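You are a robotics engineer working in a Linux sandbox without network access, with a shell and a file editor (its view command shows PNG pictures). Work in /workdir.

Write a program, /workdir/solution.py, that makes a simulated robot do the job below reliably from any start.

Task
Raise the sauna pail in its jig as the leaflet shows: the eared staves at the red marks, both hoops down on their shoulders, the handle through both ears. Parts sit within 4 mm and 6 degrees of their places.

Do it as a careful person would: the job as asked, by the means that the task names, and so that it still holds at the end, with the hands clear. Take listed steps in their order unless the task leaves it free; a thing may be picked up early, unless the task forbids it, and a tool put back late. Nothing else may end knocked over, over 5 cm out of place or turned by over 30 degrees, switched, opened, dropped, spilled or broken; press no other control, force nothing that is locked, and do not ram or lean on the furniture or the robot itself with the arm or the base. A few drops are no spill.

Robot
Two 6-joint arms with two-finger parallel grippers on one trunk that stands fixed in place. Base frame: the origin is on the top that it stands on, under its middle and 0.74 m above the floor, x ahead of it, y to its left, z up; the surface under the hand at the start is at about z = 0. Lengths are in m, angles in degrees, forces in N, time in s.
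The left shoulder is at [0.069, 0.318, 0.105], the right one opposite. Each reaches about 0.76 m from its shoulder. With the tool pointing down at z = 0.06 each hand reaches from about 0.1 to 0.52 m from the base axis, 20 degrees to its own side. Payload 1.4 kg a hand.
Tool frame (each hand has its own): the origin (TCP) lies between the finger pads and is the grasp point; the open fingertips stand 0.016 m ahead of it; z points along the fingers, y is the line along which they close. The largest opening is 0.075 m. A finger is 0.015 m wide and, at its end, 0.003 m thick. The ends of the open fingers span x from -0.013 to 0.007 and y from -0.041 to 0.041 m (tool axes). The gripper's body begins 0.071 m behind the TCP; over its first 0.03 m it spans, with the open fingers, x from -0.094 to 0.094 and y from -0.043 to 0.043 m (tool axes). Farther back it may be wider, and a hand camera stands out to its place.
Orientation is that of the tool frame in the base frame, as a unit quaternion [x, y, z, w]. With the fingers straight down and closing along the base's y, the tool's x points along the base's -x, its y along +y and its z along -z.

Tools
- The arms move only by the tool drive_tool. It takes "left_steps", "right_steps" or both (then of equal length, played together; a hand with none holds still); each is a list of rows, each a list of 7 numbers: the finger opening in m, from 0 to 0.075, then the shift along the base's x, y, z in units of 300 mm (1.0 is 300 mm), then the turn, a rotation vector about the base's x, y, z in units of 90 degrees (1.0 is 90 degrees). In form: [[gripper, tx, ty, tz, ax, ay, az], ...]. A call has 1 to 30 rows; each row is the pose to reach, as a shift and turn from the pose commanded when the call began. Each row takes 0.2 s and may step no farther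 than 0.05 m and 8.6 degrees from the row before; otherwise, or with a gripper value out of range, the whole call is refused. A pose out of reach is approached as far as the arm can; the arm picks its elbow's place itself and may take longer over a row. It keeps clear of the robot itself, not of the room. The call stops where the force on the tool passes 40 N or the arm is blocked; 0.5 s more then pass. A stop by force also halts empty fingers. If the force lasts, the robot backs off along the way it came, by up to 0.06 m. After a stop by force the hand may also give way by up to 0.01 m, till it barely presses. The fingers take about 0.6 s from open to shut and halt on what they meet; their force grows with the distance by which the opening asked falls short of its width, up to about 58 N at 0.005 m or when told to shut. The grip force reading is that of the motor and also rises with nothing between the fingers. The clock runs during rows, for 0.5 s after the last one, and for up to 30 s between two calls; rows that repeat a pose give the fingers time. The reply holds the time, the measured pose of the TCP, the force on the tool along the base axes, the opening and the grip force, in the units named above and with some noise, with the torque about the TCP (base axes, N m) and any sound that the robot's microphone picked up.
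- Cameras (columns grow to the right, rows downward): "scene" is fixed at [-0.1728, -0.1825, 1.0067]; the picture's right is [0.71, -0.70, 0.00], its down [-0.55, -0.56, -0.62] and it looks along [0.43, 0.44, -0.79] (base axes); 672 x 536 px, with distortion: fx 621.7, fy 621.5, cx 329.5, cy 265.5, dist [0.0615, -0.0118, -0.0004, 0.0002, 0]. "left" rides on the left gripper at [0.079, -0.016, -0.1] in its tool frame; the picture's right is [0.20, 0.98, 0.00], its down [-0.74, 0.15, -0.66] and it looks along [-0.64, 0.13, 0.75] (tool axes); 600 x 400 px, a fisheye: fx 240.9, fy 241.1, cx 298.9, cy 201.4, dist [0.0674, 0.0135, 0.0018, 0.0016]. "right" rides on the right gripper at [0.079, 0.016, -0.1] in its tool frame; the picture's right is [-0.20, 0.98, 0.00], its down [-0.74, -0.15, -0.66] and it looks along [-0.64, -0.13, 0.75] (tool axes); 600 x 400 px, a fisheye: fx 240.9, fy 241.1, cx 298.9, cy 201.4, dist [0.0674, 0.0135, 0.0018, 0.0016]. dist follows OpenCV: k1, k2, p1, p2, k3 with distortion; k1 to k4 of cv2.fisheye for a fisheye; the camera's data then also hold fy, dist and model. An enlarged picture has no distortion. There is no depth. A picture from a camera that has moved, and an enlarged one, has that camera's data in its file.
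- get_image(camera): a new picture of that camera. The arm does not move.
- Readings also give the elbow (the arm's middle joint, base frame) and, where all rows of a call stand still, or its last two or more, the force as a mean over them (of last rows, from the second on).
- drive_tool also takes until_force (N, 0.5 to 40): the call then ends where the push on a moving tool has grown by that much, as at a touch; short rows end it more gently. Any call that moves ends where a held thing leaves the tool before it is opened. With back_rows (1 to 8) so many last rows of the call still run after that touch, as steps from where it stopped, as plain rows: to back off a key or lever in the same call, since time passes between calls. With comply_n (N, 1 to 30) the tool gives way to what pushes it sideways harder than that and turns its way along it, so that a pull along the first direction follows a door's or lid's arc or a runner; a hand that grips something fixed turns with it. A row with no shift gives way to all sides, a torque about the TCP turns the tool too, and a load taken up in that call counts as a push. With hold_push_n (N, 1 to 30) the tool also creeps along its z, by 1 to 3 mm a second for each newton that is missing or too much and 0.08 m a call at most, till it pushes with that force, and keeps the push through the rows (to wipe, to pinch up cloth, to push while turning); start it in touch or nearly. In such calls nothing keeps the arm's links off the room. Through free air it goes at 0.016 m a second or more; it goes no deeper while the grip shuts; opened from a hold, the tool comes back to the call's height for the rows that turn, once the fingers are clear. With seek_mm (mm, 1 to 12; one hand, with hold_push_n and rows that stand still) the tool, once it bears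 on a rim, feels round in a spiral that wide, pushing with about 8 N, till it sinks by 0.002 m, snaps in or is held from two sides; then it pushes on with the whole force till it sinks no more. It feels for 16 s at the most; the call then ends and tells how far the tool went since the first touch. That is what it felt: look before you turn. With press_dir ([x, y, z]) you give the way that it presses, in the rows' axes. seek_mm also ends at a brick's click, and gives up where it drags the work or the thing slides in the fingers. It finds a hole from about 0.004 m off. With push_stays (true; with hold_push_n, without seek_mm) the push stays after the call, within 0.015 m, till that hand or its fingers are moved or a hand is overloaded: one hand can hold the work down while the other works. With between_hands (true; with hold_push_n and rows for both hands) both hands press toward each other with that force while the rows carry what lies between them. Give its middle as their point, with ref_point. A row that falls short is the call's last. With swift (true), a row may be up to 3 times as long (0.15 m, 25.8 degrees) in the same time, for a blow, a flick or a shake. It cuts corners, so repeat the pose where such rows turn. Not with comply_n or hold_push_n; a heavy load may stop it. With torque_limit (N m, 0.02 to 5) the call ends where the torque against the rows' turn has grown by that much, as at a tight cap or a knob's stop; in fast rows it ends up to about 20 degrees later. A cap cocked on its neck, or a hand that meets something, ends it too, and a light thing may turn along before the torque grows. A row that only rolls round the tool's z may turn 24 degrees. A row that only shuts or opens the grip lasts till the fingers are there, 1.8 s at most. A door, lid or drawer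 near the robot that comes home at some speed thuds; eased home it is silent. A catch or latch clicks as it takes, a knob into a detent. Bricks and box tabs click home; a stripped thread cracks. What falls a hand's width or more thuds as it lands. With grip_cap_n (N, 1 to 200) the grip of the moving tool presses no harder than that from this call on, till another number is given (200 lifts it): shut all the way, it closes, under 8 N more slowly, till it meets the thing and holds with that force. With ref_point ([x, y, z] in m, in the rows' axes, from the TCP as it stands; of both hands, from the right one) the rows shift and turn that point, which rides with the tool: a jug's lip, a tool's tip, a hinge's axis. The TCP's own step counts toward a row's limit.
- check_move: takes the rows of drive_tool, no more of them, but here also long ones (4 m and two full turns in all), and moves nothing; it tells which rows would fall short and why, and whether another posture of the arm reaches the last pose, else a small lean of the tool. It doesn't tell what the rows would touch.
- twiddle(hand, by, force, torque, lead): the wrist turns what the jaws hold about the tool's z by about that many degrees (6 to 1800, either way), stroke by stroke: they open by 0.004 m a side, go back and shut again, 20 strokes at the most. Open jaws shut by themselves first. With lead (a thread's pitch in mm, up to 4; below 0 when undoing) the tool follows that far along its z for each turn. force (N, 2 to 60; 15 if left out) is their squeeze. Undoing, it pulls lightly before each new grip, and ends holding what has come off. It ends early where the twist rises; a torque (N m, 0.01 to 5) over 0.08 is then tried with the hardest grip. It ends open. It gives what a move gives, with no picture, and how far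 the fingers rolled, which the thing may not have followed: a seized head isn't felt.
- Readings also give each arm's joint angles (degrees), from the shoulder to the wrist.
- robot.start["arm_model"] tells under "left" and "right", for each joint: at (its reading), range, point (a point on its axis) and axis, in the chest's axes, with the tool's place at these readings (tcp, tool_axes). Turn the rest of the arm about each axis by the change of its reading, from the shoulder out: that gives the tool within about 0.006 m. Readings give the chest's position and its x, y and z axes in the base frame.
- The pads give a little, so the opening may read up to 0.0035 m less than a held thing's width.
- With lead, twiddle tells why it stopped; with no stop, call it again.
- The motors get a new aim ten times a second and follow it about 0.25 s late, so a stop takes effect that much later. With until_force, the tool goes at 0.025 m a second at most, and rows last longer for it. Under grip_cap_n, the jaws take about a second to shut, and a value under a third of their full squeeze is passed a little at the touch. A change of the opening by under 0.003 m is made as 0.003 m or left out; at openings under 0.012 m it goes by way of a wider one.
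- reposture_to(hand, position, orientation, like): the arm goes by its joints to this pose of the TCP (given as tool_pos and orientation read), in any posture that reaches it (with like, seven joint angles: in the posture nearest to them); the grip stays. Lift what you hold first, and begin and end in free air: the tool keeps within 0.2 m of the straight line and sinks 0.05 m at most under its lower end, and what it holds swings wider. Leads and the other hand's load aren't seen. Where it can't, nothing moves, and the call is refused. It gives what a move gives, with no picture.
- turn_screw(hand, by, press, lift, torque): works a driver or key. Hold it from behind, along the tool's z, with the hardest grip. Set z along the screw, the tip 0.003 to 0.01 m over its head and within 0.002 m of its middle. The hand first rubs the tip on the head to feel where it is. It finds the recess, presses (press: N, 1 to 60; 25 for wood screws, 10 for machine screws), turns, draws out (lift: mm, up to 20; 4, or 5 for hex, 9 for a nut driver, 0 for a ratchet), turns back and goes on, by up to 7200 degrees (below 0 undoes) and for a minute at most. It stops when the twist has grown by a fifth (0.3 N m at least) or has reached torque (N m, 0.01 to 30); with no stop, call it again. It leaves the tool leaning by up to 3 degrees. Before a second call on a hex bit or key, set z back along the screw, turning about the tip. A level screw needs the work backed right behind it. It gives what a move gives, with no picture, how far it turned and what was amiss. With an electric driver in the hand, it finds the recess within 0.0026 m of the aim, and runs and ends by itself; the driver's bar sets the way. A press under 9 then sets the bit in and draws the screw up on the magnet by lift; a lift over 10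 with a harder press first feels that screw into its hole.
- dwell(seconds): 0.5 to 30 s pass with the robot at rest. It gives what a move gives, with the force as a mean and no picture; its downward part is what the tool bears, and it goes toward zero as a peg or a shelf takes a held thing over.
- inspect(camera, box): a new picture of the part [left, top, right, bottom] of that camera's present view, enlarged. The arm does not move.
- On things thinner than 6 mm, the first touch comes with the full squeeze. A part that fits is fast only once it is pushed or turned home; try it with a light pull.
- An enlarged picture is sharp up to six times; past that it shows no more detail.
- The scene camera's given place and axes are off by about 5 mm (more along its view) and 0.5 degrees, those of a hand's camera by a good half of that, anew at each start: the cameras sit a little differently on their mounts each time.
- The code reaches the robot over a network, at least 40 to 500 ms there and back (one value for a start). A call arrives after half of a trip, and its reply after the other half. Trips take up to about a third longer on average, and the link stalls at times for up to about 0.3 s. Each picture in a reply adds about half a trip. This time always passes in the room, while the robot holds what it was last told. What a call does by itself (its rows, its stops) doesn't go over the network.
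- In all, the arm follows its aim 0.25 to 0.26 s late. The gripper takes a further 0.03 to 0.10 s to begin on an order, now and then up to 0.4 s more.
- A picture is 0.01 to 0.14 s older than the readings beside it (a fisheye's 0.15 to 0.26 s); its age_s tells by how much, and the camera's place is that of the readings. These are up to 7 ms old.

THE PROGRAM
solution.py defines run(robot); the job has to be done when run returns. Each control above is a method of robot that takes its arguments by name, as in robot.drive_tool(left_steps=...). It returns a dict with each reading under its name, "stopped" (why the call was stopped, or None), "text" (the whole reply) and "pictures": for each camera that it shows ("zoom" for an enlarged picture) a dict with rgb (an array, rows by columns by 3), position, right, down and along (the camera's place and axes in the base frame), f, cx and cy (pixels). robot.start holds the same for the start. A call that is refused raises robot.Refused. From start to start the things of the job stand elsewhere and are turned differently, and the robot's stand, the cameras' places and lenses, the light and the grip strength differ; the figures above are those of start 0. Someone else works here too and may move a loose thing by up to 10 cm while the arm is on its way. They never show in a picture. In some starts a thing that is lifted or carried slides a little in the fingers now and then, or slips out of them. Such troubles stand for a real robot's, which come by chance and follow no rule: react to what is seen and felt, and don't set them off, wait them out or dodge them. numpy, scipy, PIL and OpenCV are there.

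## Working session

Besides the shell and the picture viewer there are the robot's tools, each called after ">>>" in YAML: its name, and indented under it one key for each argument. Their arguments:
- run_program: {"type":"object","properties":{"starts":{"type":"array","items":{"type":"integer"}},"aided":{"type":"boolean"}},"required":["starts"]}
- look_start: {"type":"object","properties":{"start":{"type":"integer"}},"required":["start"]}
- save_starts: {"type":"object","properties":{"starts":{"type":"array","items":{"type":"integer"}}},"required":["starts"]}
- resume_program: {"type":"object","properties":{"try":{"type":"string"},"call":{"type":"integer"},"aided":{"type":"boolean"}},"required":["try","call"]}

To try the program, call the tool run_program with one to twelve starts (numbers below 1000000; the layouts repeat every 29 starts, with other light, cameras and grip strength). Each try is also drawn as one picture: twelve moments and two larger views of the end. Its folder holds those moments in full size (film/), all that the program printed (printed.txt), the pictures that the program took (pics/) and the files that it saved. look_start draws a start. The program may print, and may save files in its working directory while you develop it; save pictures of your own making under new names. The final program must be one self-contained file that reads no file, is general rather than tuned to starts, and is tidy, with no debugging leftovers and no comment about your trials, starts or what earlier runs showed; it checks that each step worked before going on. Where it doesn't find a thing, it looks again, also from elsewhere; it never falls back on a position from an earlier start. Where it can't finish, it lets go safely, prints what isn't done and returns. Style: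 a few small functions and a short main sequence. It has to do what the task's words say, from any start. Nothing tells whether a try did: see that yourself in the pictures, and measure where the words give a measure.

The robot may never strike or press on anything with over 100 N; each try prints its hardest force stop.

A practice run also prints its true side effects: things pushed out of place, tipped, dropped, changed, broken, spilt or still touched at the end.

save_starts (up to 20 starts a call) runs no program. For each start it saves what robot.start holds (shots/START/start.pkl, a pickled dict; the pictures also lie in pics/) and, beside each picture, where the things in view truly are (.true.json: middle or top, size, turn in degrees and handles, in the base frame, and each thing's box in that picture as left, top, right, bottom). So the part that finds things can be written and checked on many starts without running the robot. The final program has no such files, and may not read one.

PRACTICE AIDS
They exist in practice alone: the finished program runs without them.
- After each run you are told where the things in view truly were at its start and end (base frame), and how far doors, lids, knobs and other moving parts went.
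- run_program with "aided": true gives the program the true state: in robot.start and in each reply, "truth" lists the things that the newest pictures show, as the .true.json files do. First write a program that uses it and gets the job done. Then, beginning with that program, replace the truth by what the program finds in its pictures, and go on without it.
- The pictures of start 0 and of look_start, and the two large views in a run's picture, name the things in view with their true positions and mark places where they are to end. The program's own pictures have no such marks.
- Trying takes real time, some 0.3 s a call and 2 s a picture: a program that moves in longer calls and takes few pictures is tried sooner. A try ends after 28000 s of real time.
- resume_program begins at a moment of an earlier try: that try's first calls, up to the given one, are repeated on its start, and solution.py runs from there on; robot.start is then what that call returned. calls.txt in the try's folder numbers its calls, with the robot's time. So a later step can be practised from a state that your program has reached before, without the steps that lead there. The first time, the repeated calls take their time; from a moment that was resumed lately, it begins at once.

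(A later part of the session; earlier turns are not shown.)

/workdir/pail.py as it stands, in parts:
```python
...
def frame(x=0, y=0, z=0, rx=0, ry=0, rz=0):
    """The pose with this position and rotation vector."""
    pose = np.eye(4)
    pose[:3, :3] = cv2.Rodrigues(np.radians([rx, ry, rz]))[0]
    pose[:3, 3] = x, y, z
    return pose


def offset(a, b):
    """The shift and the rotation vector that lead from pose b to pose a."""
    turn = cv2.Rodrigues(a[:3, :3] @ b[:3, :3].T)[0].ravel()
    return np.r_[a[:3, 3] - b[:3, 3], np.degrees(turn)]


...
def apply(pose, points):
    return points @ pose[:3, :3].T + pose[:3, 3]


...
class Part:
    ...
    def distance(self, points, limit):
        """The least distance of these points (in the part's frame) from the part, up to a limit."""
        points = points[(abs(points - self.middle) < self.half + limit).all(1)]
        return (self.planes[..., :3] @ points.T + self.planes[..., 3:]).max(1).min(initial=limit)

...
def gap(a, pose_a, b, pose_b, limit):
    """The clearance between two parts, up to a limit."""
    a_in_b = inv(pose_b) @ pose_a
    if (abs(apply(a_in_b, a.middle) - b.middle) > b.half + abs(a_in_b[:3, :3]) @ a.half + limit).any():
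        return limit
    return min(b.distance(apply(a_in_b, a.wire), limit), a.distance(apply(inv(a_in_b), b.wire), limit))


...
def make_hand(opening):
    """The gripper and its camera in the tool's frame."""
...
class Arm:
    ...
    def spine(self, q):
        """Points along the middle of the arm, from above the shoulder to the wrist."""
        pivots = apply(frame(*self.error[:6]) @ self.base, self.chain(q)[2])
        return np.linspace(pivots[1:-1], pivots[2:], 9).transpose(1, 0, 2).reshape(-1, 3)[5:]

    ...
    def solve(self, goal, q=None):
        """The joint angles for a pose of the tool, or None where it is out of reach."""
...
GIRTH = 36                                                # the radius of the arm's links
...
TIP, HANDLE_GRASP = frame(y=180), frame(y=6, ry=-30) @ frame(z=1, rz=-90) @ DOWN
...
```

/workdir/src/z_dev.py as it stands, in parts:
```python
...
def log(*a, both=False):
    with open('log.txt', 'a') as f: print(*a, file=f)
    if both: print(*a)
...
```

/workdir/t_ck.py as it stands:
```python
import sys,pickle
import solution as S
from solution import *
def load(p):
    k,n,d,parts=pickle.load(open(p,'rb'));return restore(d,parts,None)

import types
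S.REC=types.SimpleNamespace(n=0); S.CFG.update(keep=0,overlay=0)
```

View /workdir/v/a.png

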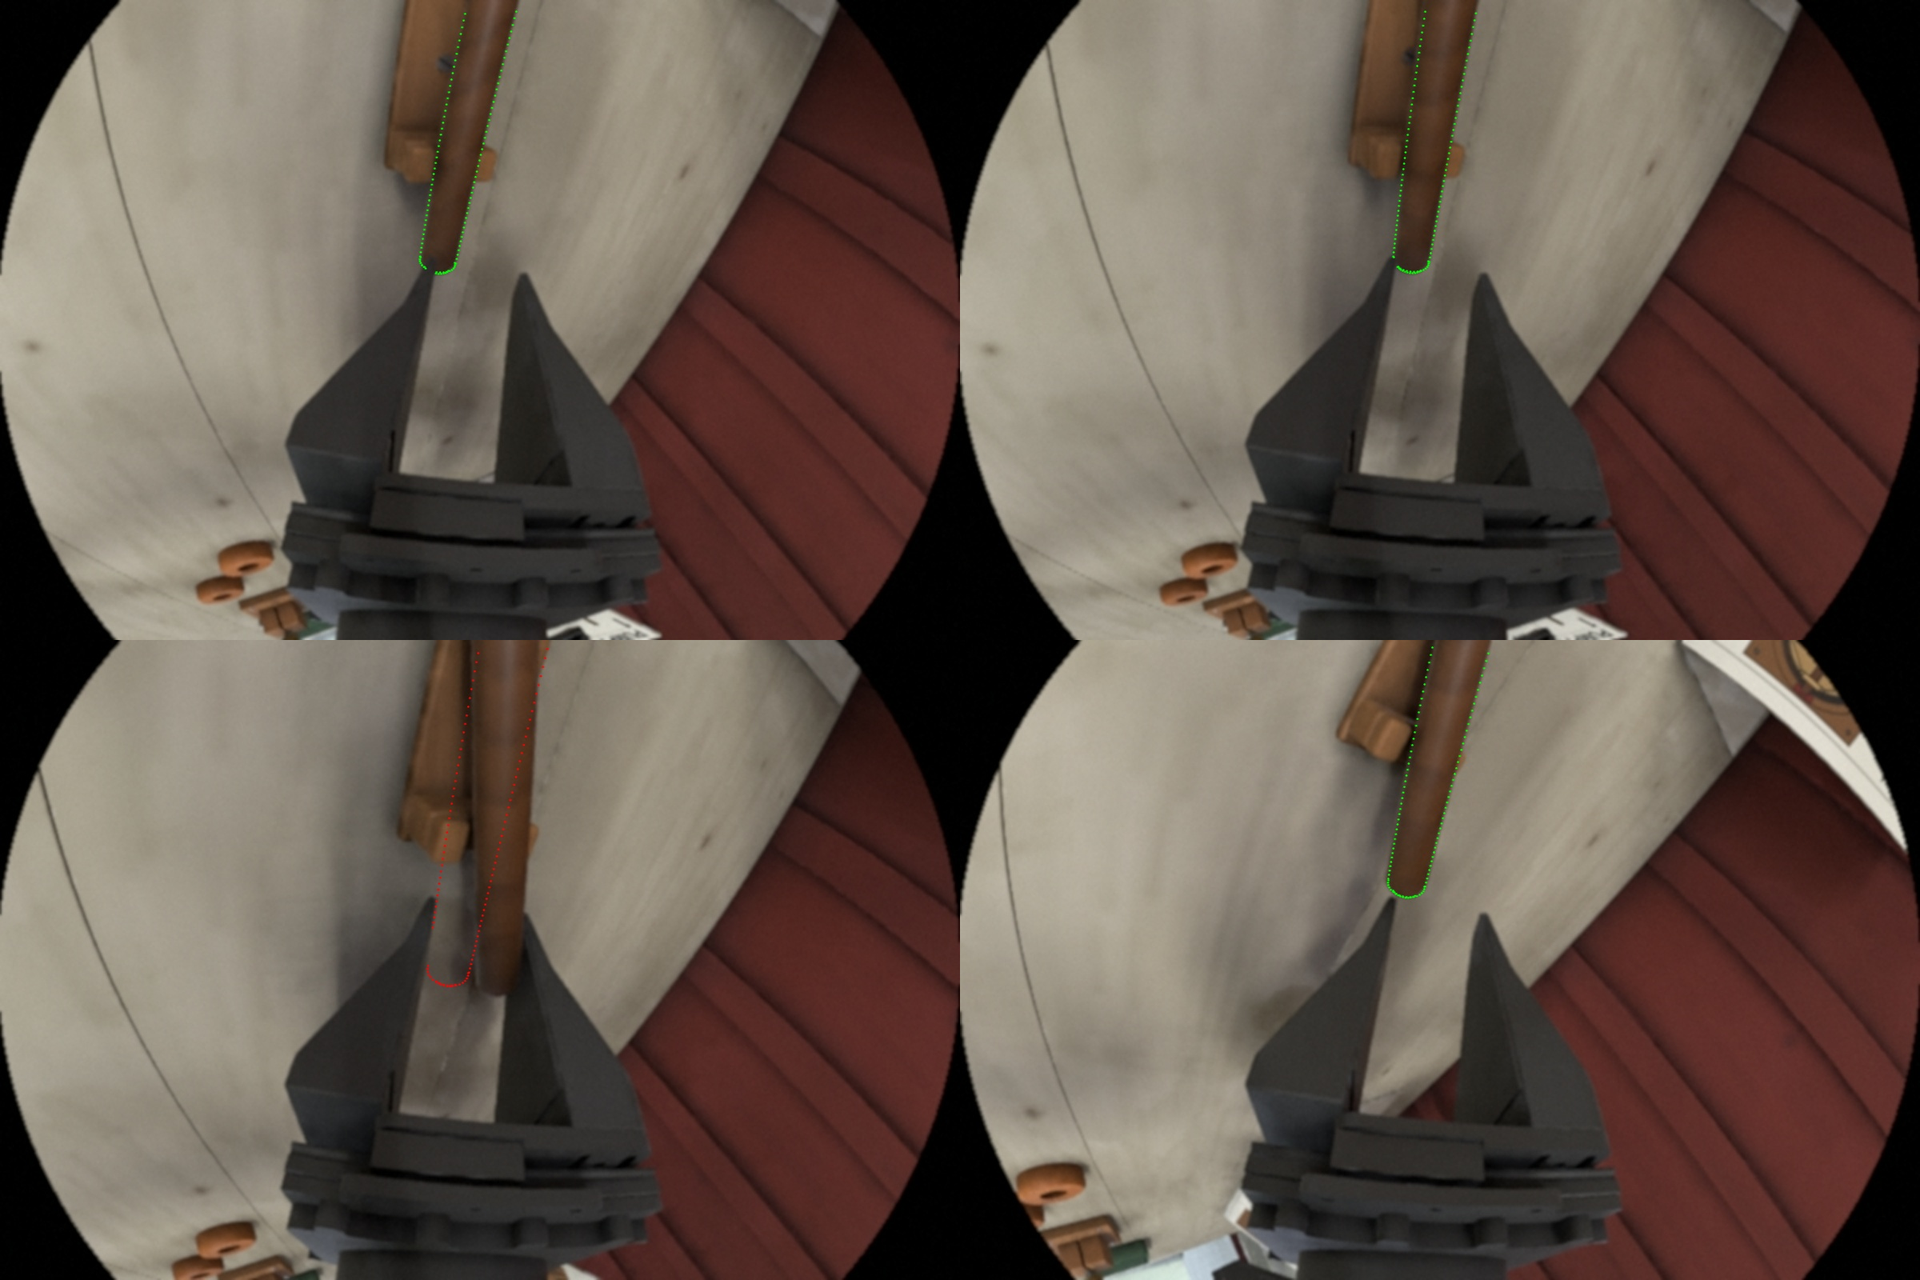

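```bash
cd /workdir && cat > t_cl.py <<'E'
from t_pic import *
for run in sys.argv[1:]:
    c=load(f'runs/{run}/ck17.pkl'); a=c.arm; h=c.handle
    print(run,'handle',h.pose[:3,3],offset(h.pose,np.eye(4))[3:],'base',apply(a.base,a.pivots[0]),'leaf',[p.pose[:3,3] for p in c.parts if p.name=='leaflet'])
    for back in (30,0):
        pose=h.pose@frame(z=back)@HANDLE_GRASP; q=a.solve(pose); sp=a.spine(q); out={}
        for p in c.parts:
            d=p.distance(apply(inv(p.pose),sp),100)-GIRTH
            if d<25: out['arm-'+p.name]=round(d,1)
            d=gap(make_hand(30),pose,p,p.pose,25)
            if d<25: out['hand-'+p.name]=round(d,1)
        print('   ',q,out)
E
python3 t_cl.py 035_start{31,32,35,38,40,41,43,51}
```

```text
035_start31 handle [ 141.09 -415.37   26.9 ] [-0.01 -0.    0.14] base [-238.86  -45.93   64.36] leaf [array([190.8 , -18.61,  -0.72])]
    [ 53.75  51.54  50.84  59.21 114.83 -37.74] {'hand-jig': np.float64(20.4), 'hand-handle': np.float64(2.4)}
    [ 53.79  51.93  56.94  52.73 114.84 -37.7 ] {'hand-jig': np.float64(20.3), 'hand-handle': np.float64(3.6)}
035_start32 handle [ 139.78 -414.38   26.77] [-0.06  0.   -0.32] base [-243.16  -48.28   64.38] leaf [array([199.27, -97.45,  -0.92])]
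    [ 53.59  50.43  53.19  57.42 114.1  -39.24] {'hand-jig': np.float64(19.3), 'hand-handle': np.float64(2.4)}
    [ 53.61  50.97  59.04  51.05 114.11 -39.22] {'hand-jig': np.float64(19.2), 'hand-handle': np.float64(3.6)}
035_start35 handle [ 140.62 -414.64   26.55] [-0.    0.   -0.11] base [-233.93  -49.11   64.17] leaf [array([245.09, -67.74,   0.97])]
    [ 53.11  50.81  52.78  57.7  112.06 -41.98] {'hand-jig': np.float64(19.6), 'hand-handle': np.float64(2.4)}
    [ 53.14  51.37  58.58  51.34 112.06 -41.95] {'hand-jig': np.float64(19.6), 'hand-handle': np.float64(3.6)}
035_start38 handle [ 141.97 -415.53   26.81] [-0.04 -0.    0.14] base [-249.54  -45.9    64.89] leaf [array([229.71, -53.57,   3.12])]
    [ 53.19  51.63  51.09  59.04 113.56 -37.35] {'hand-jig': np.float64(20.5), 'hand-handle': np.float64(2.4)}
    [ 53.23  52.04  57.17  52.57 113.57 -37.32] {'hand-jig': np.float64(20.5), 'hand-handle': np.float64(3.6)}
035_start40 handle [ 141.8  -415.75   26.56] [-0.03 -0.    0.26] base [-230.99  -50.93   63.89] leaf [array([215.37, -43.34,   1.68])]
    [ 54.13  52.65  48.78  59.32 114.91 -43.79] {'hand-jig': np.float64(20.7), 'hand-handle': np.float64(2.4)}
    [ 54.17  52.9   55.13  52.73 114.92 -43.75] {'hand-jig': np.float64(20.7), 'hand-handle': np.float64(3.6)}
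035_start41 handle [ 143.28 -415.5    27.19] [0.01 0.   0.27] base [-230.81  -62.73   63.75] leaf [array([237.53, -33.99,   1.38])]
    [ 55.68  48.75  54.52  51.75 114.63 -42.54] {'hand-jig': np.float64(20.5), 'hand-handle': np.float64(2.4)}
    [ 55.68  49.3   60.38  45.35 114.63 -42.54] {'hand-jig': np.float64(20.4), 'hand-handle': np.float64(3.6)}
035_start43 handle [ 140.87 -415.05   26.39] [-0.03 -0.   -0.02] base [-237.39  -38.38   65.41] leaf [array([224.33,  -6.02,   0.07])]
    [ 53.03  51.51  51.19  59.02 113.51 -39.56] {'hand-jig': np.float64(20.0), 'hand-handle': np.float64(2.4)}
    [ 53.06  51.85  57.4   52.49 113.52 -39.54] {'hand-jig': np.float64(20.0), 'hand-handle': np.float64(3.6)}
035_start51 handle [ 140.33 -414.83   26.63] [-0.03  0.   -0.21] base [-240.49  -69.77   64.6 ] leaf [array([237.67, -46.56,   2.17])]
    [ 53.21  51.27  51.51  58.83 113.22 -39.68] {'hand-jig': np.float64(19.8), 'hand-handle': np.float64(2.4)}
    [ 53.26  51.71  57.54  52.39 113.24 -39.63] {'hand-jig': np.float64(19.7), 'hand-handle': np.float64(3.6)}
```

View /workdir/runs/035_start38/film.png

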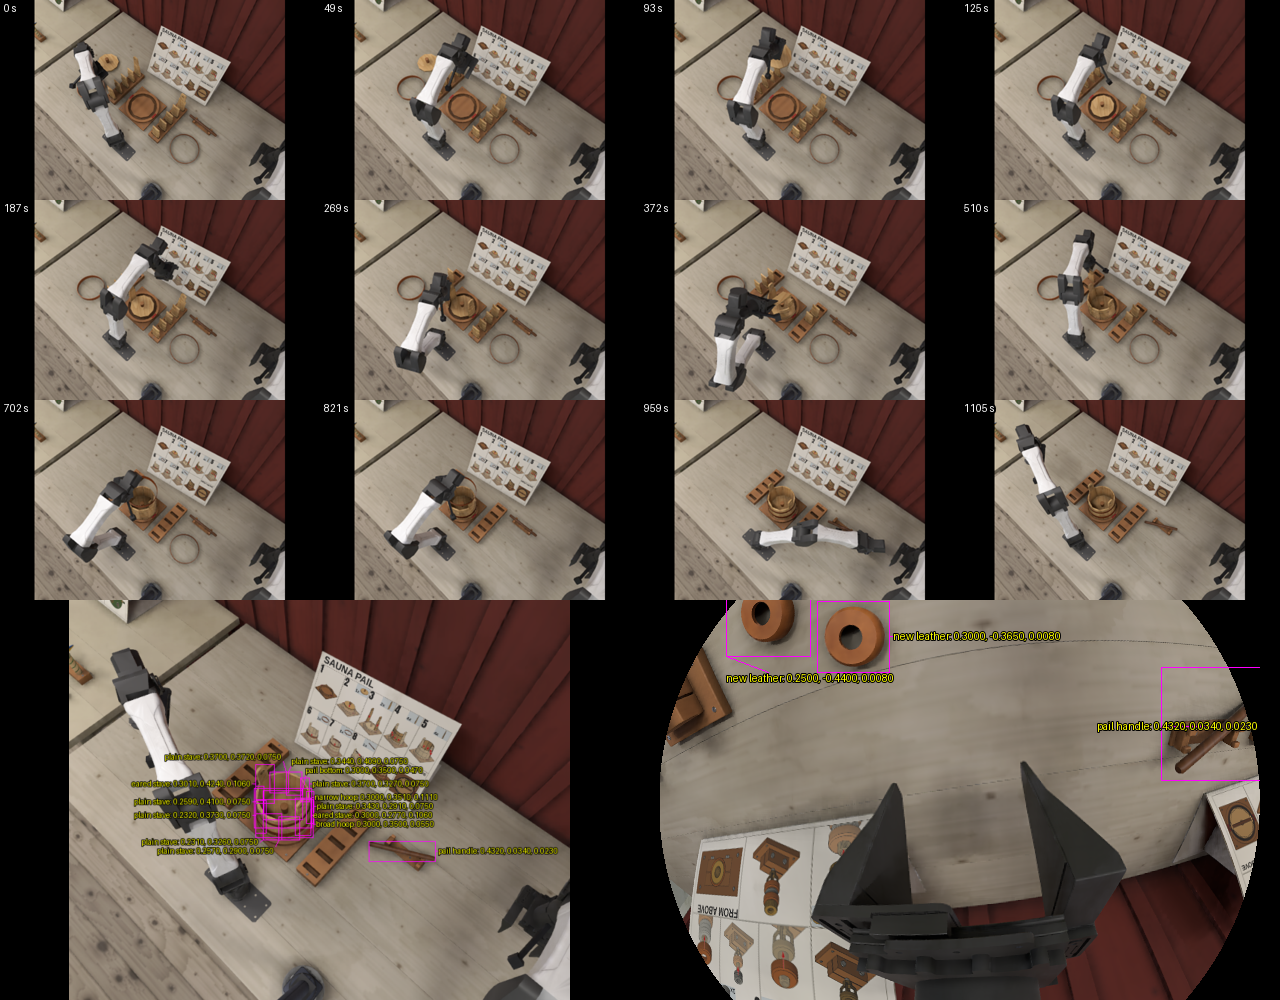

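```bash
cd /workdir && cat > t_sv3.py <<'E'
from t_pic import *
run=sys.argv[1]; lo,hi=map(int,sys.argv[2:4])
sv=pickle.load(open(f'runs/{run}/servo.pkl','rb'))
for e in sv:
    if lo<=e['n']<=hi:
        print(e['n'],len(e['path']),'want',e['path'][-1]-e['q0'],'did',e['m']-e['m0'],'aim-m0',e['aims'][-1]-e['m0'],'aim-m',e['aims'][-1]-e['m'],'lead',e['lead'][:,1:4].T.ravel())
E
python3 t_sv3.py 035_start38 572 612 | cut -c1-260
```

```text
574 57 want [ 41.46  82.59 -62.58   0.11  32.9  -89.36] did [ 41.53  82.43 -61.97  -0.52  32.69 -89.19] aim-m0 [ 41.8   83.91 -63.64  -0.55  33.45 -89.95] aim-m [ 0.28  1.48 -1.67 -0.04  0.76 -0.76] lead [-0.92  0.55 -1.06  0.97 -1.7   0.33]
576 1 want [ 0.03 -0.12  0.41 -0.37  0.07 -0.6 ] did [-0.02 -0.16  0.44 -1.38  0.   -0.7 ] aim-m0 [ 0.31 -1.81  1.38 -2.02  0.71 -1.23] aim-m [ 0.34 -1.65  0.94 -0.64  0.71 -0.53] lead [-0.92  0.66 -1.31  0.97 -1.7   0.33]
577 6 want [ 0.06  0.52  5.87 -5.39  0.08  0.13] did [-0.05  0.72  5.79 -6.12 -0.02  0.1 ] aim-m0 [-0.04  1.92  6.82 -6.79  0.26  0.6 ] aim-m [ 0.01  1.21  1.04 -0.67  0.28  0.5 ] lead [-0.92  0.66 -1.31  0.96 -1.45  0.33]
578 1 want [ 0.    0.   -0.3   1.07 -0.07  0.1 ] did [-0.08 -0.02 -0.08  0.64  0.03  0.2 ] aim-m0 [-0.27 -0.2  -1.61  1.45 -1.07  0.71] aim-m [-0.19 -0.17 -1.53  0.82 -1.1   0.51] lead [-0.92  0.58 -1.31  1.   -1.2   0.33]
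579 1 want [ 0.    0.   -0.18  0.5  -0.09  0.  ] did [-0.11 -0.01 -0.43  0.47 -0.5  -0.  ] aim-m0 [-0.19 -0.19 -1.6   1.03 -1.14 -0.08] aim-m [-0.08 -0.18 -1.17  0.55 -0.64 -0.07] lead [-0.92  0.58 -1.42  1.   -1.2   0.58]
580 1 want [0.   0.   0.27 0.   0.27 0.  ] did [-0.04 -0.04  0.72 -0.01  0.07  0.  ] aim-m0 [-0.08 -0.19  1.26 -0.35  1.09 -0.07] aim-m [-0.04 -0.15  0.55 -0.34  1.02 -0.08] lead [-0.92  0.58 -1.3   1.   -1.2   0.59]
581 1 want [ 0.    0.   -0.41  0.    0.21  0.  ] did [ 0.02  0.01 -1.27 -0.13  0.41 -0.01] aim-m0 [-0.04 -0.18 -1.71 -0.35  1.11 -0.08] aim-m [-0.06 -0.2  -0.44 -0.22  0.7  -0.07] lead [-0.92  0.58 -1.3   0.77 -1.2   0.59]
582 1 want [ 0.   -0.13 -0.6   0.71  0.   -0.03] did [-0.05 -0.08 -0.55  0.65 -0.09 -0.2 ] aim-m0 [-0.05 -1.82 -1.64  1.3  -0.04 -0.67] aim-m [-0.   -1.73 -1.1   0.65  0.04 -0.48] lead [-0.92  0.58 -1.05  0.77 -1.2   0.59]
583 1 want [ 0.03 -0.19 -0.67  0.83  0.05  0.08] did [ 0.31 -0.12 -0.31  0.4   0.1  -0.  ] aim-m0 [ 0.62 -1.89 -1.74  1.43  0.84  0.67] aim-m [ 0.32 -1.77 -1.43  1.03  0.74  0.67] lead [-0.95  0.58 -1.07  0.77 -1.2   0.65]
584 1 want [ 0.03 -0.2  -1.01  1.16 -0.01  0.05] did [ 0.02 -0.22 -0.6   0.71 -0.    0.1 ] aim-m0 [ 0.22 -1.93 -2.26  1.98 -0.42  0.68] aim-m [ 0.21 -1.71 -1.66  1.27 -0.42  0.58] lead [-1.    0.58 -1.25  0.77 -1.2   0.86]
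585 1 want [ 0.01 -0.09 -1.08  1.2  -0.01 -0.05] did [-0.14  0.01 -1.2   1.5  -0.19 -0.1 ] aim-m0 [-0.12 -1.8  -2.53  2.23 -0.38 -0.7 ] aim-m [ 0.01 -1.81 -1.34  0.74 -0.19 -0.59] lead [-1.    0.58 -1.45  0.77 -1.2   1.09]
586 1 want [ 0.01 -0.17 -0.58  0.45  0.09 -0.01] did [-0.05 -0.16 -0.78  0.9   0.08  0.  ] aim-m0 [ 0.02 -1.94 -1.98  1.34  0.93 -0.17] aim-m [ 0.07 -1.78 -1.2   0.44  0.85 -0.18] lead [-1.05  0.58 -1.4   0.77 -1.2   0.94]
587 1 want [ 0.01 -0.08 -0.53  0.32  0.05 -0.04] did [ 0.06 -0.04 -0.93  0.59  0.02 -0.3 ] aim-m0 [ 0.07 -1.85 -1.83  0.99  0.87 -0.64] aim-m [ 0.01 -1.81 -0.91  0.4   0.86 -0.34] lead [-1.05  0.58 -1.3   0.77 -1.2   0.72]
588 1 want [ 0.01 -0.08 -0.37  0.51  0.04  0.2 ] did [ 0.02 -0.07 -1.16  0.82  0.19  0.31] aim-m0 [ 0.02 -1.88 -1.47  1.04  0.88  0.86] aim-m [ 0.   -1.81 -0.31  0.22  0.69  0.55] lead [-1.07  0.58 -1.1   0.77 -1.2   0.58]
591 57 want [-41.16 -81.97  62.63   1.54 -32.67  90.03] did [-41.2  -82.18  62.53   1.12 -32.51  90.09] aim-m0 [-42.03 -82.84  63.41   1.85 -33.59  90.59] aim-m [-0.83 -0.66  0.87  0.73 -1.08  0.49] lead [-1.08  0.58 -0.85  0.77 -1.2   0.42]
595 56 want [ 41.06  82.18 -61.71  -0.51  32.3  -89.96] did [ 41.5   82.59 -61.8   -0.89  32.32 -89.7 ] aim-m0 [ 41.63  83.53 -62.56  -1.18  33.18 -90.51] aim-m [ 0.14  0.94 -0.75 -0.29  0.87 -0.82] lead [-0.98  0.58 -0.85  0.82 -1.2   0.42]
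597 2 want [-0.37  3.53 -6.93  4.72  1.1   2.98] did [-1.1   2.94 -5.8   3.68  1.02  2.99] aim-m0 [-1.42  4.67 -7.73  5.2   1.91  3.6 ] aim-m [-0.33  1.72 -1.93  1.52  0.89  0.61] lead [-0.98  0.41 -0.8   0.82 -1.2   0.42]
598 6 want [ 0.47  0.62  5.62 -5.62  0.1   0.12] did [ 0.6   0.37  6.2  -6.98  0.48  0.11] aim-m0 [ 0.99  2.01  6.44 -6.87  0.5   0.49] aim-m [0.39 1.64 0.24 0.11 0.02 0.39] lead [-0.98  0.66 -1.05  0.82 -1.2   0.67]
599 1 want [ 0.21  0.    0.    0.75 -0.23  0.  ] did [ 0.   -0.04 -0.05  0.07 -0.1  -0.1 ] aim-m0 [ 0.52 -0.13 -0.24  1.47 -1.3  -0.08] aim-m [ 0.51 -0.08 -0.2   1.4  -1.21  0.02] lead [-0.98  0.78 -1.05  0.57 -0.95  0.67]
600 1 want [ 0.16  0.    0.    0.78 -0.37  0.  ] did [ 0.02 -0.04  0.04  0.   -0.02  0.1 ] aim-m0 [ 0.57 -0.12 -0.24  1.73 -1.49 -0.05] aim-m [ 0.55 -0.08 -0.28  1.72 -1.47 -0.15] lead [-0.98  0.78 -1.05  0.57 -0.95  0.92]
601 1 want [ 0.13  0.    0.    0.75 -0.4  -0.08] did [ 0.03 -0.01 -0.02  0.18 -0.08 -0.71] aim-m0 [ 0.61 -0.11 -0.24  1.95 -1.69 -0.82] aim-m [ 0.58 -0.11 -0.22  1.77 -1.61 -0.11] lead [-0.98  0.78 -1.05  0.57 -0.95  1.17]
602 1 want [ 0.    0.    0.    0.64 -0.61  0.48] did [-0.2   0.04 -0.11  0.12 -0.19  0.1 ] aim-m0 [-0.15 -0.11 -0.24  2.   -2.04  1.15] aim-m [ 0.05 -0.15 -0.13  1.88 -1.85  1.05] lead [-0.98  0.78 -1.05  0.57 -0.95  1.4 ]
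603 1 want [ 0.    0.    0.    0.64 -0.5   0.44] did [-0.01 -0.05  0.03  0.   -0.11  0.2 ] aim-m0 [ 0.05 -0.12 -0.24  1.99 -2.03  1.28] aim-m [ 0.05 -0.07 -0.27  1.99 -1.93  1.08] lead [-0.98  0.78 -1.05  0.57 -0.95  1.4 ]
604 1 want [ 0.    0.    0.    0.63 -0.43  0.3 ] did [ 0.  -0.   0.   0.   0.   0.1] aim-m0 [ 0.05 -0.11 -0.24  1.98 -1.96  1.22] aim-m [ 0.05 -0.1  -0.24  1.98 -1.96  1.12] lead [-0.98  0.78 -1.05  0.57 -0.95  1.4 ]
605 1 want [ 0.    0.    0.    0.63 -0.43  0.2 ] did [ 0.03  0.02  0.   -0.01 -0.01  0.1 ] aim-m0 [ 0.05 -0.11 -0.24  1.98 -1.96  1.22] aim-m [ 0.02 -0.13 -0.24  1.99 -1.95  1.12] lead [-0.98  0.78 -1.05  0.57 -0.95  1.4 ]
606 1 want [ 0.    0.    0.    0.62 -0.39  0.09] did [0. 0. 0. 0. 0. 0.] aim-m0 [ 0.02 -0.11 -0.24  1.97 -1.92  1.17] aim-m [ 0.02 -0.11 -0.24  1.97 -1.92  1.17] lead [-0.98  0.78 -1.05  0.57 -0.95  1.4 ]
607 1 want [ 0.    0.    0.    0.62 -0.39  0.09] did [-0.01  0.05 -0.51  0.61 -0.19  0.4 ] aim-m0 [ 0.02 -0.11 -0.24  1.97 -1.92  1.21] aim-m [ 0.03 -0.16  0.27  1.36 -1.74  0.81] lead [-0.98  0.78 -1.05  0.57 -0.95  1.4 ]
608 1 want [ 0.    0.    0.48  0.   -0.18 -0.3 ] did [ 0.02  0.02  0.   -0.01  0.09 -0.1 ] aim-m0 [ 0.03 -0.12  1.05  0.18 -1.71 -0.78] aim-m [ 0.01 -0.14  1.05  0.19 -1.8  -0.68] lead [-0.98  0.78 -1.05  0.57 -0.95  1.4 ]
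609 1 want [ 0.09  0.    0.51  0.    0.   -0.21] did [ 0.06 -0.08  0.09 -0.02  0.01 -0.3 ] aim-m0 [ 0.79 -0.13  1.32  0.18 -0.31 -0.78] aim-m [ 0.74 -0.05  1.22  0.2  -0.32 -0.47] lead [-0.98  0.78 -1.05  0.81 -0.95  1.4 ]
610 1 want [ 0.    0.    0.45  0.   -0.25  0.  ] did [-0.07  0.02  0.   -0.01 -0.11  0.  ] aim-m0 [-0.02 -0.11  1.46  0.19 -1.83  0.29] aim-m [ 0.04 -0.13  1.46  0.2  -1.71  0.29] lead [-0.98  0.78 -1.05  1.02 -0.95  1.4 ]
611 1 want [ 0.    0.    0.43  0.   -0.17  0.  ] did [-0.06  0.01  0.53 -0.77 -0.01  0.01] aim-m0 [ 0.04 -0.11  1.67  0.19 -1.7   0.29] aim-m [ 0.1  -0.12  1.13  0.96 -1.69  0.28] lead [-0.98  0.78 -1.05  1.24 -0.95  1.4 ]
612 1 want [0.13 0.   0.   0.58 0.19 0.  ] did [ 0.3  -0.04 -0.    0.12  1.01  0.  ] aim-m0 [ 0.94 -0.12  0.07  2.03  1.18  0.29] aim-m [ 0.63 -0.07  0.07  1.91  0.17  0.29] lead [-0.98  0.78 -1.05  1.19 -0.95  1.4 ]
```

```bash
cd /workdir && cat > t_st.py <<'E'
import glob,re,collections,numpy as np,sys
rows=[]
for f in glob.glob(f'runs/{sys.argv[1]}_start*/log.txt'):
    k=0
    for l in open(f):
        if l.startswith('== ') and l[3].isdigit(): k=int(l.split()[1])
        m=re.match(r'\s+settle ([\d.]+) in (\d+)',l)
        if m: rows.append((k,float(m[1]),int(m[2])))
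r=np.array(rows)
print(len(r),'attempt hist',np.bincount(r[:,2].astype(int)))
print('14:',[(int(k),x) for k,x,n in rows if n>=14])
for k in range(19):
    s=r[r[:,0]==k]
    if len(s): print(k,len(s),'mean attempts %.1f'%s[:,2].mean())
E
python3 t_st.py 035; for s in 31 38; do awk '/^== 15/,/^== 16/' runs/035_start$s/log.txt | grep -v "jig" | cut -c1-150 | head -70; done
```

```text
441 attempt hist [ 65 116  95  59  45  24  17   6   2   3   3   1   1   0   4]
14: [(17, 3.11), (17, 0.94), (18, 2.06), (17, 3.36)]
2 24 mean attempts 3.1
3 24 mean attempts 3.5
4 30 mean attempts 2.8
5 24 mean attempts 1.9
6 24 mean attempts 2.1
7 25 mean attempts 2.0
8 24 mean attempts 2.2
9 24 mean attempts 2.2
10 24 mean attempts 2.1
11 26 mean attempts 2.4
12 24 mean attempts 2.3
13 27 mean attempts 3.2
15 24 mean attempts 2.2
17 36 mean attempts 4.5
18 81 mean attempts 1.4
== 15 the narrow hoop: call 501, 2402s
   route 38 rows 0.2s
   [505] narrow hoop 0.81 n270 [ 0.15 -0.17  0.3  -0.3  -0.06 -0.  ]
   settle 1.07 in 1
   [509] narrow hoop 0.88 n302 [ 0.38  0.18  0.12  0.04 -0.15  0.  ]
   near True [ 0.97 -0.78  0.5   0.24  0.    0.08] 6 6
   width 1.5
   [513] narrow hoop 0.92 n297 [-0.15 -1.36 -0.17  0.35 -0.02  0.1 ]
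   [513] narrow hoop 0.90 n297 [-0.32 -1.34 -0.07  0.43 -0.03  0.23]
   [513] narrow hoop 0.90 n297 [-4.01 -1.33 -4.78  0.43 -0.03  0.21]
   [513] narrow hoop 0.53 n302 [ 0.91 -1.42  1.91  0.43 -0.04  0.2 ]
   route 50 rows 2.2s
   [517] narrow hoop 0.90 n297 [-0.1  -1.4  -0.11  0.46 -0.03  0.03]
   [517] narrow hoop 0.91 n296 [-0.25 -1.38 -0.03  0.53 -0.03  0.14]
   [517] narrow hoop 0.90 n297 [-4.08 -1.02 -4.59  0.41 -0.04 -0.02]
   [517] narrow hoop 0.53 n302 [ 0.73 -0.68  2.15  0.28 -0.   -0.2 ]
   settle 0.41 in 2
   [525] narrow hoop 0.89 n296 [-0.11 -1.41 -0.13  0.47 -0.02  0.05]
   [525] narrow hoop 0.89 n297 [-0.23 -1.4  -0.06  0.54 -0.02  0.15]
   [525] narrow hoop 0.89 n297 [-4.1  -1.04 -4.6   0.41 -0.02 -0.02]
   [525] narrow hoop 0.52 n297 [ 1.64 -0.91  2.01  0.47 -0.4  -0.06]
   [532] narrow hoop 0.86 n296 [-0.12 -1.39 -0.13  0.48 -0.03  0.04]
   [532] narrow hoop 0.87 n296 [-0.25 -1.39 -0.05  0.54 -0.03  0.14]
   [532] narrow hoop 0.86 n297 [-4.07 -1.01 -4.63  0.42 -0.03 -0.03]
   [532] narrow hoop 0.56 n289 [ 0.61 -0.7   2.3   0.22 -0.05 -0.18]
   [536] narrow hoop 0.88 n296 [-0.11 -1.39 -0.13  0.48 -0.03  0.04]
   [536] narrow hoop 0.86 n296 [-0.23 -1.38 -0.06  0.55 -0.04  0.14]
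   [536] narrow hoop 0.88 n297 [-4.09 -1.02 -4.58  0.42 -0.04 -0.04]
   [536] narrow hoop 0.54 n296 [ 0.47 -0.66  2.4   0.14 -0.14 -0.16]
   [541] narrow hoop 0.92 n288 [-0.13 -1.36 -0.14  0.45 -0.05  0.03]
   [541] narrow hoop 0.91 n287 [-0.27 -1.35 -0.06  0.53 -0.05  0.14]
   [541] narrow hoop 0.90 n287 [-3.95 -1.3  -4.79  0.52 -0.05  0.12]
   [541] narrow hoop 0.54 n271 [ 2.36 -0.32  0.85  0.57 -0.18 -0.05]
   [546] narrow hoop 0.90 n269 [-0.15 -1.34 -0.19  0.48 -0.03  0.08]
   [546] narrow hoop 0.90 n269 [-0.24 -1.32 -0.18  0.52 -0.03  0.16]
   [546] narrow hoop 0.91 n269 [-3.92 -1.27 -4.9   0.51 -0.03  0.14]
   [546] narrow hoop 0.50 n264 [ 2.43 -0.48  0.8   0.62 -0.2   0.01]
   [557] narrow hoop 0.90 n269 [-0.17 -1.33 -0.2   0.43 -0.05  0.08]
   [557] narrow hoop 0.90 n268 [-0.3  -1.32 -0.16  0.48 -0.07  0.18]
   [557] narrow hoop 0.90 n268 [-3.98 -1.29 -4.89  0.48 -0.06  0.17]
   [557] narrow hoop 0.61 n256 [ 2.42 -0.42  0.7   0.57 -0.1   0.05]
   [561] narrow hoop 0.88 n268 [-0.18 -1.31 -0.22  0.44 -0.05  0.1 ]
   [561] narrow hoop 0.89 n268 [-0.28 -1.29 -0.23  0.48 -0.06  0.18]
   [561] narrow hoop 0.88 n268 [-3.95 -1.25 -4.93  0.48 -0.06  0.16]
   [561] narrow hoop 0.62 n206 [ 2.29 -0.6   0.85  0.59 -0.22  0.07]
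   settle 0.59 in 3
   [565] narrow hoop 0.89 n267 [-0.17 -1.33 -0.2   0.42 -0.06  0.05]
   [565] narrow hoop 0.89 n267 [-0.32 -1.32 -0.12  0.49 -0.07  0.16]
   [565] narrow hoop 0.89 n267 [-4.01 -1.29 -4.83  0.49 -0.08  0.15]
   [565] narrow hoop 0.59 n216 [ 2.56 -0.44  1.76  0.65 -0.56 -0.2 ]
   near True [ 0.38  0.12  0.47 -0.13  0.14  0.13] 3 2.5
   [567] narrow hoop 0.88 n212 [-0.19 -1.28 -0.24  0.45 -0.04  0.12]
   [567] narrow hoop 0.87 n212 [-0.29 -1.27 -0.23  0.47 -0.06  0.19]
   [567] narrow hoop 0.88 n212 [-3.95 -1.22 -4.97  0.46 -0.06  0.18]
   [567] narrow hoop 0.56 n192 [ 2.35  0.44 -0.95  0.8  -1.31 -0.45]
   near True [ 0.04 -0.11 -0.51  0.22 -0.21 -0.01] 4 3
== 16 its seat: call 570, 2682s
== 15 the narrow hoop: call 481, 2158s
   route 34 rows 0.1s
   [485] narrow hoop 0.85 n304 [ 0.96 -0.02  0.6  -0.12  0.16 -0.  ]
   TROUBLE at call 491: the way is blocked
   route 17 rows 0.1s
   [500] narrow hoop 0.88 n312 [ 0.08 -0.98 -0.13 -0.07  0.1  -0.  ]
   settle 0.97 in 5
   [508] narrow hoop 0.81 n305 [-0.4   0.12  0.43  0.02  0.03 -0.  ]
   near True [ 0.91  0.4   1.3   0.05  0.04 -0.31] 6 6
   width 1.8
   [512] narrow hoop 0.88 n310 [-0.    0.62  0.09  0.36  0.05 -2.12]
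   [512] narrow hoop 0.87 n312 [-0.63  0.66  0.62  0.73  0.06 -1.66]
   [512] narrow hoop 0.88 n312 [-4.18  0.9  -4.19  0.68  0.06 -1.73]
   [512] narrow hoop 0.44 n325 [ 0.78  0.67  2.34  0.74  0.19 -1.67]
   route 39 rows 1.3s
   [516] narrow hoop 0.86 n311 [ 0.06  0.49  0.17  0.43  0.05 -2.1 ]
   [516] narrow hoop 0.85 n310 [-0.56  0.56  0.66  0.79  0.04 -1.64]
   [516] narrow hoop 0.86 n310 [-4.18  1.29 -3.99  0.59  0.04 -1.91]
   [516] narrow hoop 0.44 n320 [ 1.03  0.96  2.17  0.6  -0.25 -1.51]
   settle 0.45 in 2
   [521] narrow hoop 0.86 n311 [ 0.07  0.48  0.17  0.42  0.03 -2.13]
   [521] narrow hoop 0.87 n310 [-0.56  0.55  0.69  0.8   0.02 -1.66]
   [521] narrow hoop 0.86 n310 [-4.26  1.21 -3.91  0.61  0.03 -1.91]
   [521] narrow hoop 0.48 n321 [ 1.06  1.01  2.29  0.65 -0.31 -1.61]
   [528] narrow hoop 0.92 n311 [ 0.06  0.48  0.17  0.41 -0.01 -2.14]
   [528] narrow hoop 0.92 n311 [-0.59  0.57  0.71  0.78 -0.02 -1.66]
   [528] narrow hoop 0.91 n310 [-4.32  1.2  -3.87  0.6  -0.03 -1.92]
   [528] narrow hoop 0.53 n310 [ 1.21  1.07  2.58  0.73 -0.36 -1.77]
   [533] narrow hoop 0.91 n308 [ 0.07  0.5   0.17  0.41 -0.02 -2.15]
   [533] narrow hoop 0.91 n308 [-0.61  0.57  0.73  0.78 -0.04 -1.67]
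   [533] narrow hoop 0.93 n307 [-4.31  1.22 -3.86  0.6  -0.05 -1.93]
   [533] narrow hoop 0.50 n306 [ 1.23  1.14  2.38  0.71 -0.33 -1.74]
   [538] narrow hoop 0.88 n299 [-0.02  0.64  0.05  0.41 -0.   -2.05]
   [538] narrow hoop 0.87 n301 [-0.58  0.68  0.55  0.74 -0.02 -1.65]
   [538] narrow hoop 0.88 n300 [-4.14  0.97 -4.27  0.67 -0.02 -1.74]
   [538] narrow hoop 0.46 n288 [ 1.5   0.43  2.04  0.92 -0.44 -1.43]
   [543] narrow hoop 0.89 n274 [-0.01  0.66  0.07  0.34 -0.02 -2.08]
   [543] narrow hoop 0.89 n276 [-0.6   0.72  0.58  0.7  -0.02 -1.65]
   [543] narrow hoop 0.89 n276 [-4.16  1.01 -4.23  0.63 -0.03 -1.74]
   [543] narrow hoop 0.44 n282 [ 1.9   0.96  2.16  0.92 -0.41 -1.75]
   [554] narrow hoop 0.92 n272 [-0.04  0.65  0.01  0.42 -0.04 -2.01]
   [554] narrow hoop 0.92 n271 [-0.56  0.7   0.4   0.73 -0.05 -1.62]
   [554] narrow hoop 0.91 n271 [-4.1   1.   -4.4   0.67 -0.04 -1.72]
   [554] narrow hoop 0.49 n253 [ 5.13  0.58 -1.72  1.42 -1.45 -0.26]
   [558] narrow hoop 0.93 n272 [-0.08  0.62 -0.03  0.29 -0.08 -2.02]
   [558] narrow hoop 0.89 n272 [-0.74  0.69  0.45  0.64 -0.12 -1.55]
   [558] narrow hoop 0.52 n224 [ 4.73  0.26  6.37  0.78 -0.48 -1.16]
   [558] narrow hoop 0.52 n226 [ 1.18  0.44  1.89  0.77 -0.5  -1.3 ]
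   settle 0.67 in 3
   [562] narrow hoop 0.87 n267 [-0.08  0.65 -0.04  0.31 -0.1  -2.01]
   [562] narrow hoop 0.88 n269 [-0.73  0.72  0.44  0.63 -0.14 -1.57]
   [562] narrow hoop 0.36 n225 [ 4.1   1.08  8.21 -0.67  0.15 -0.55]
   [562] narrow hoop 0.47 n223 [ 0.93  1.89  2.41 -0.78  0.51 -0.71]
   near True [ 0.19  0.76 -1.18  0.21 -0.08  0.05] 3 2.5
   [564] narrow hoop 0.85 n225 [-0.    0.52  0.07  0.36 -0.01 -2.01]
   [564] narrow hoop 0.86 n225 [-0.6   0.6   0.52  0.71 -0.01 -1.56]
   [564] narrow hoop 0.87 n225 [-4.16  0.88 -4.28  0.65 -0.01 -1.64]
   [564] narrow hoop 0.52 n191 [ 1.41  0.54  2.94  1.29 -1.74 -2.13]
   near True [-1.05 -0.44  0.32  0.17  0.02 -0.01] 4 3
== 16 its seat: call 567, 2433s
```

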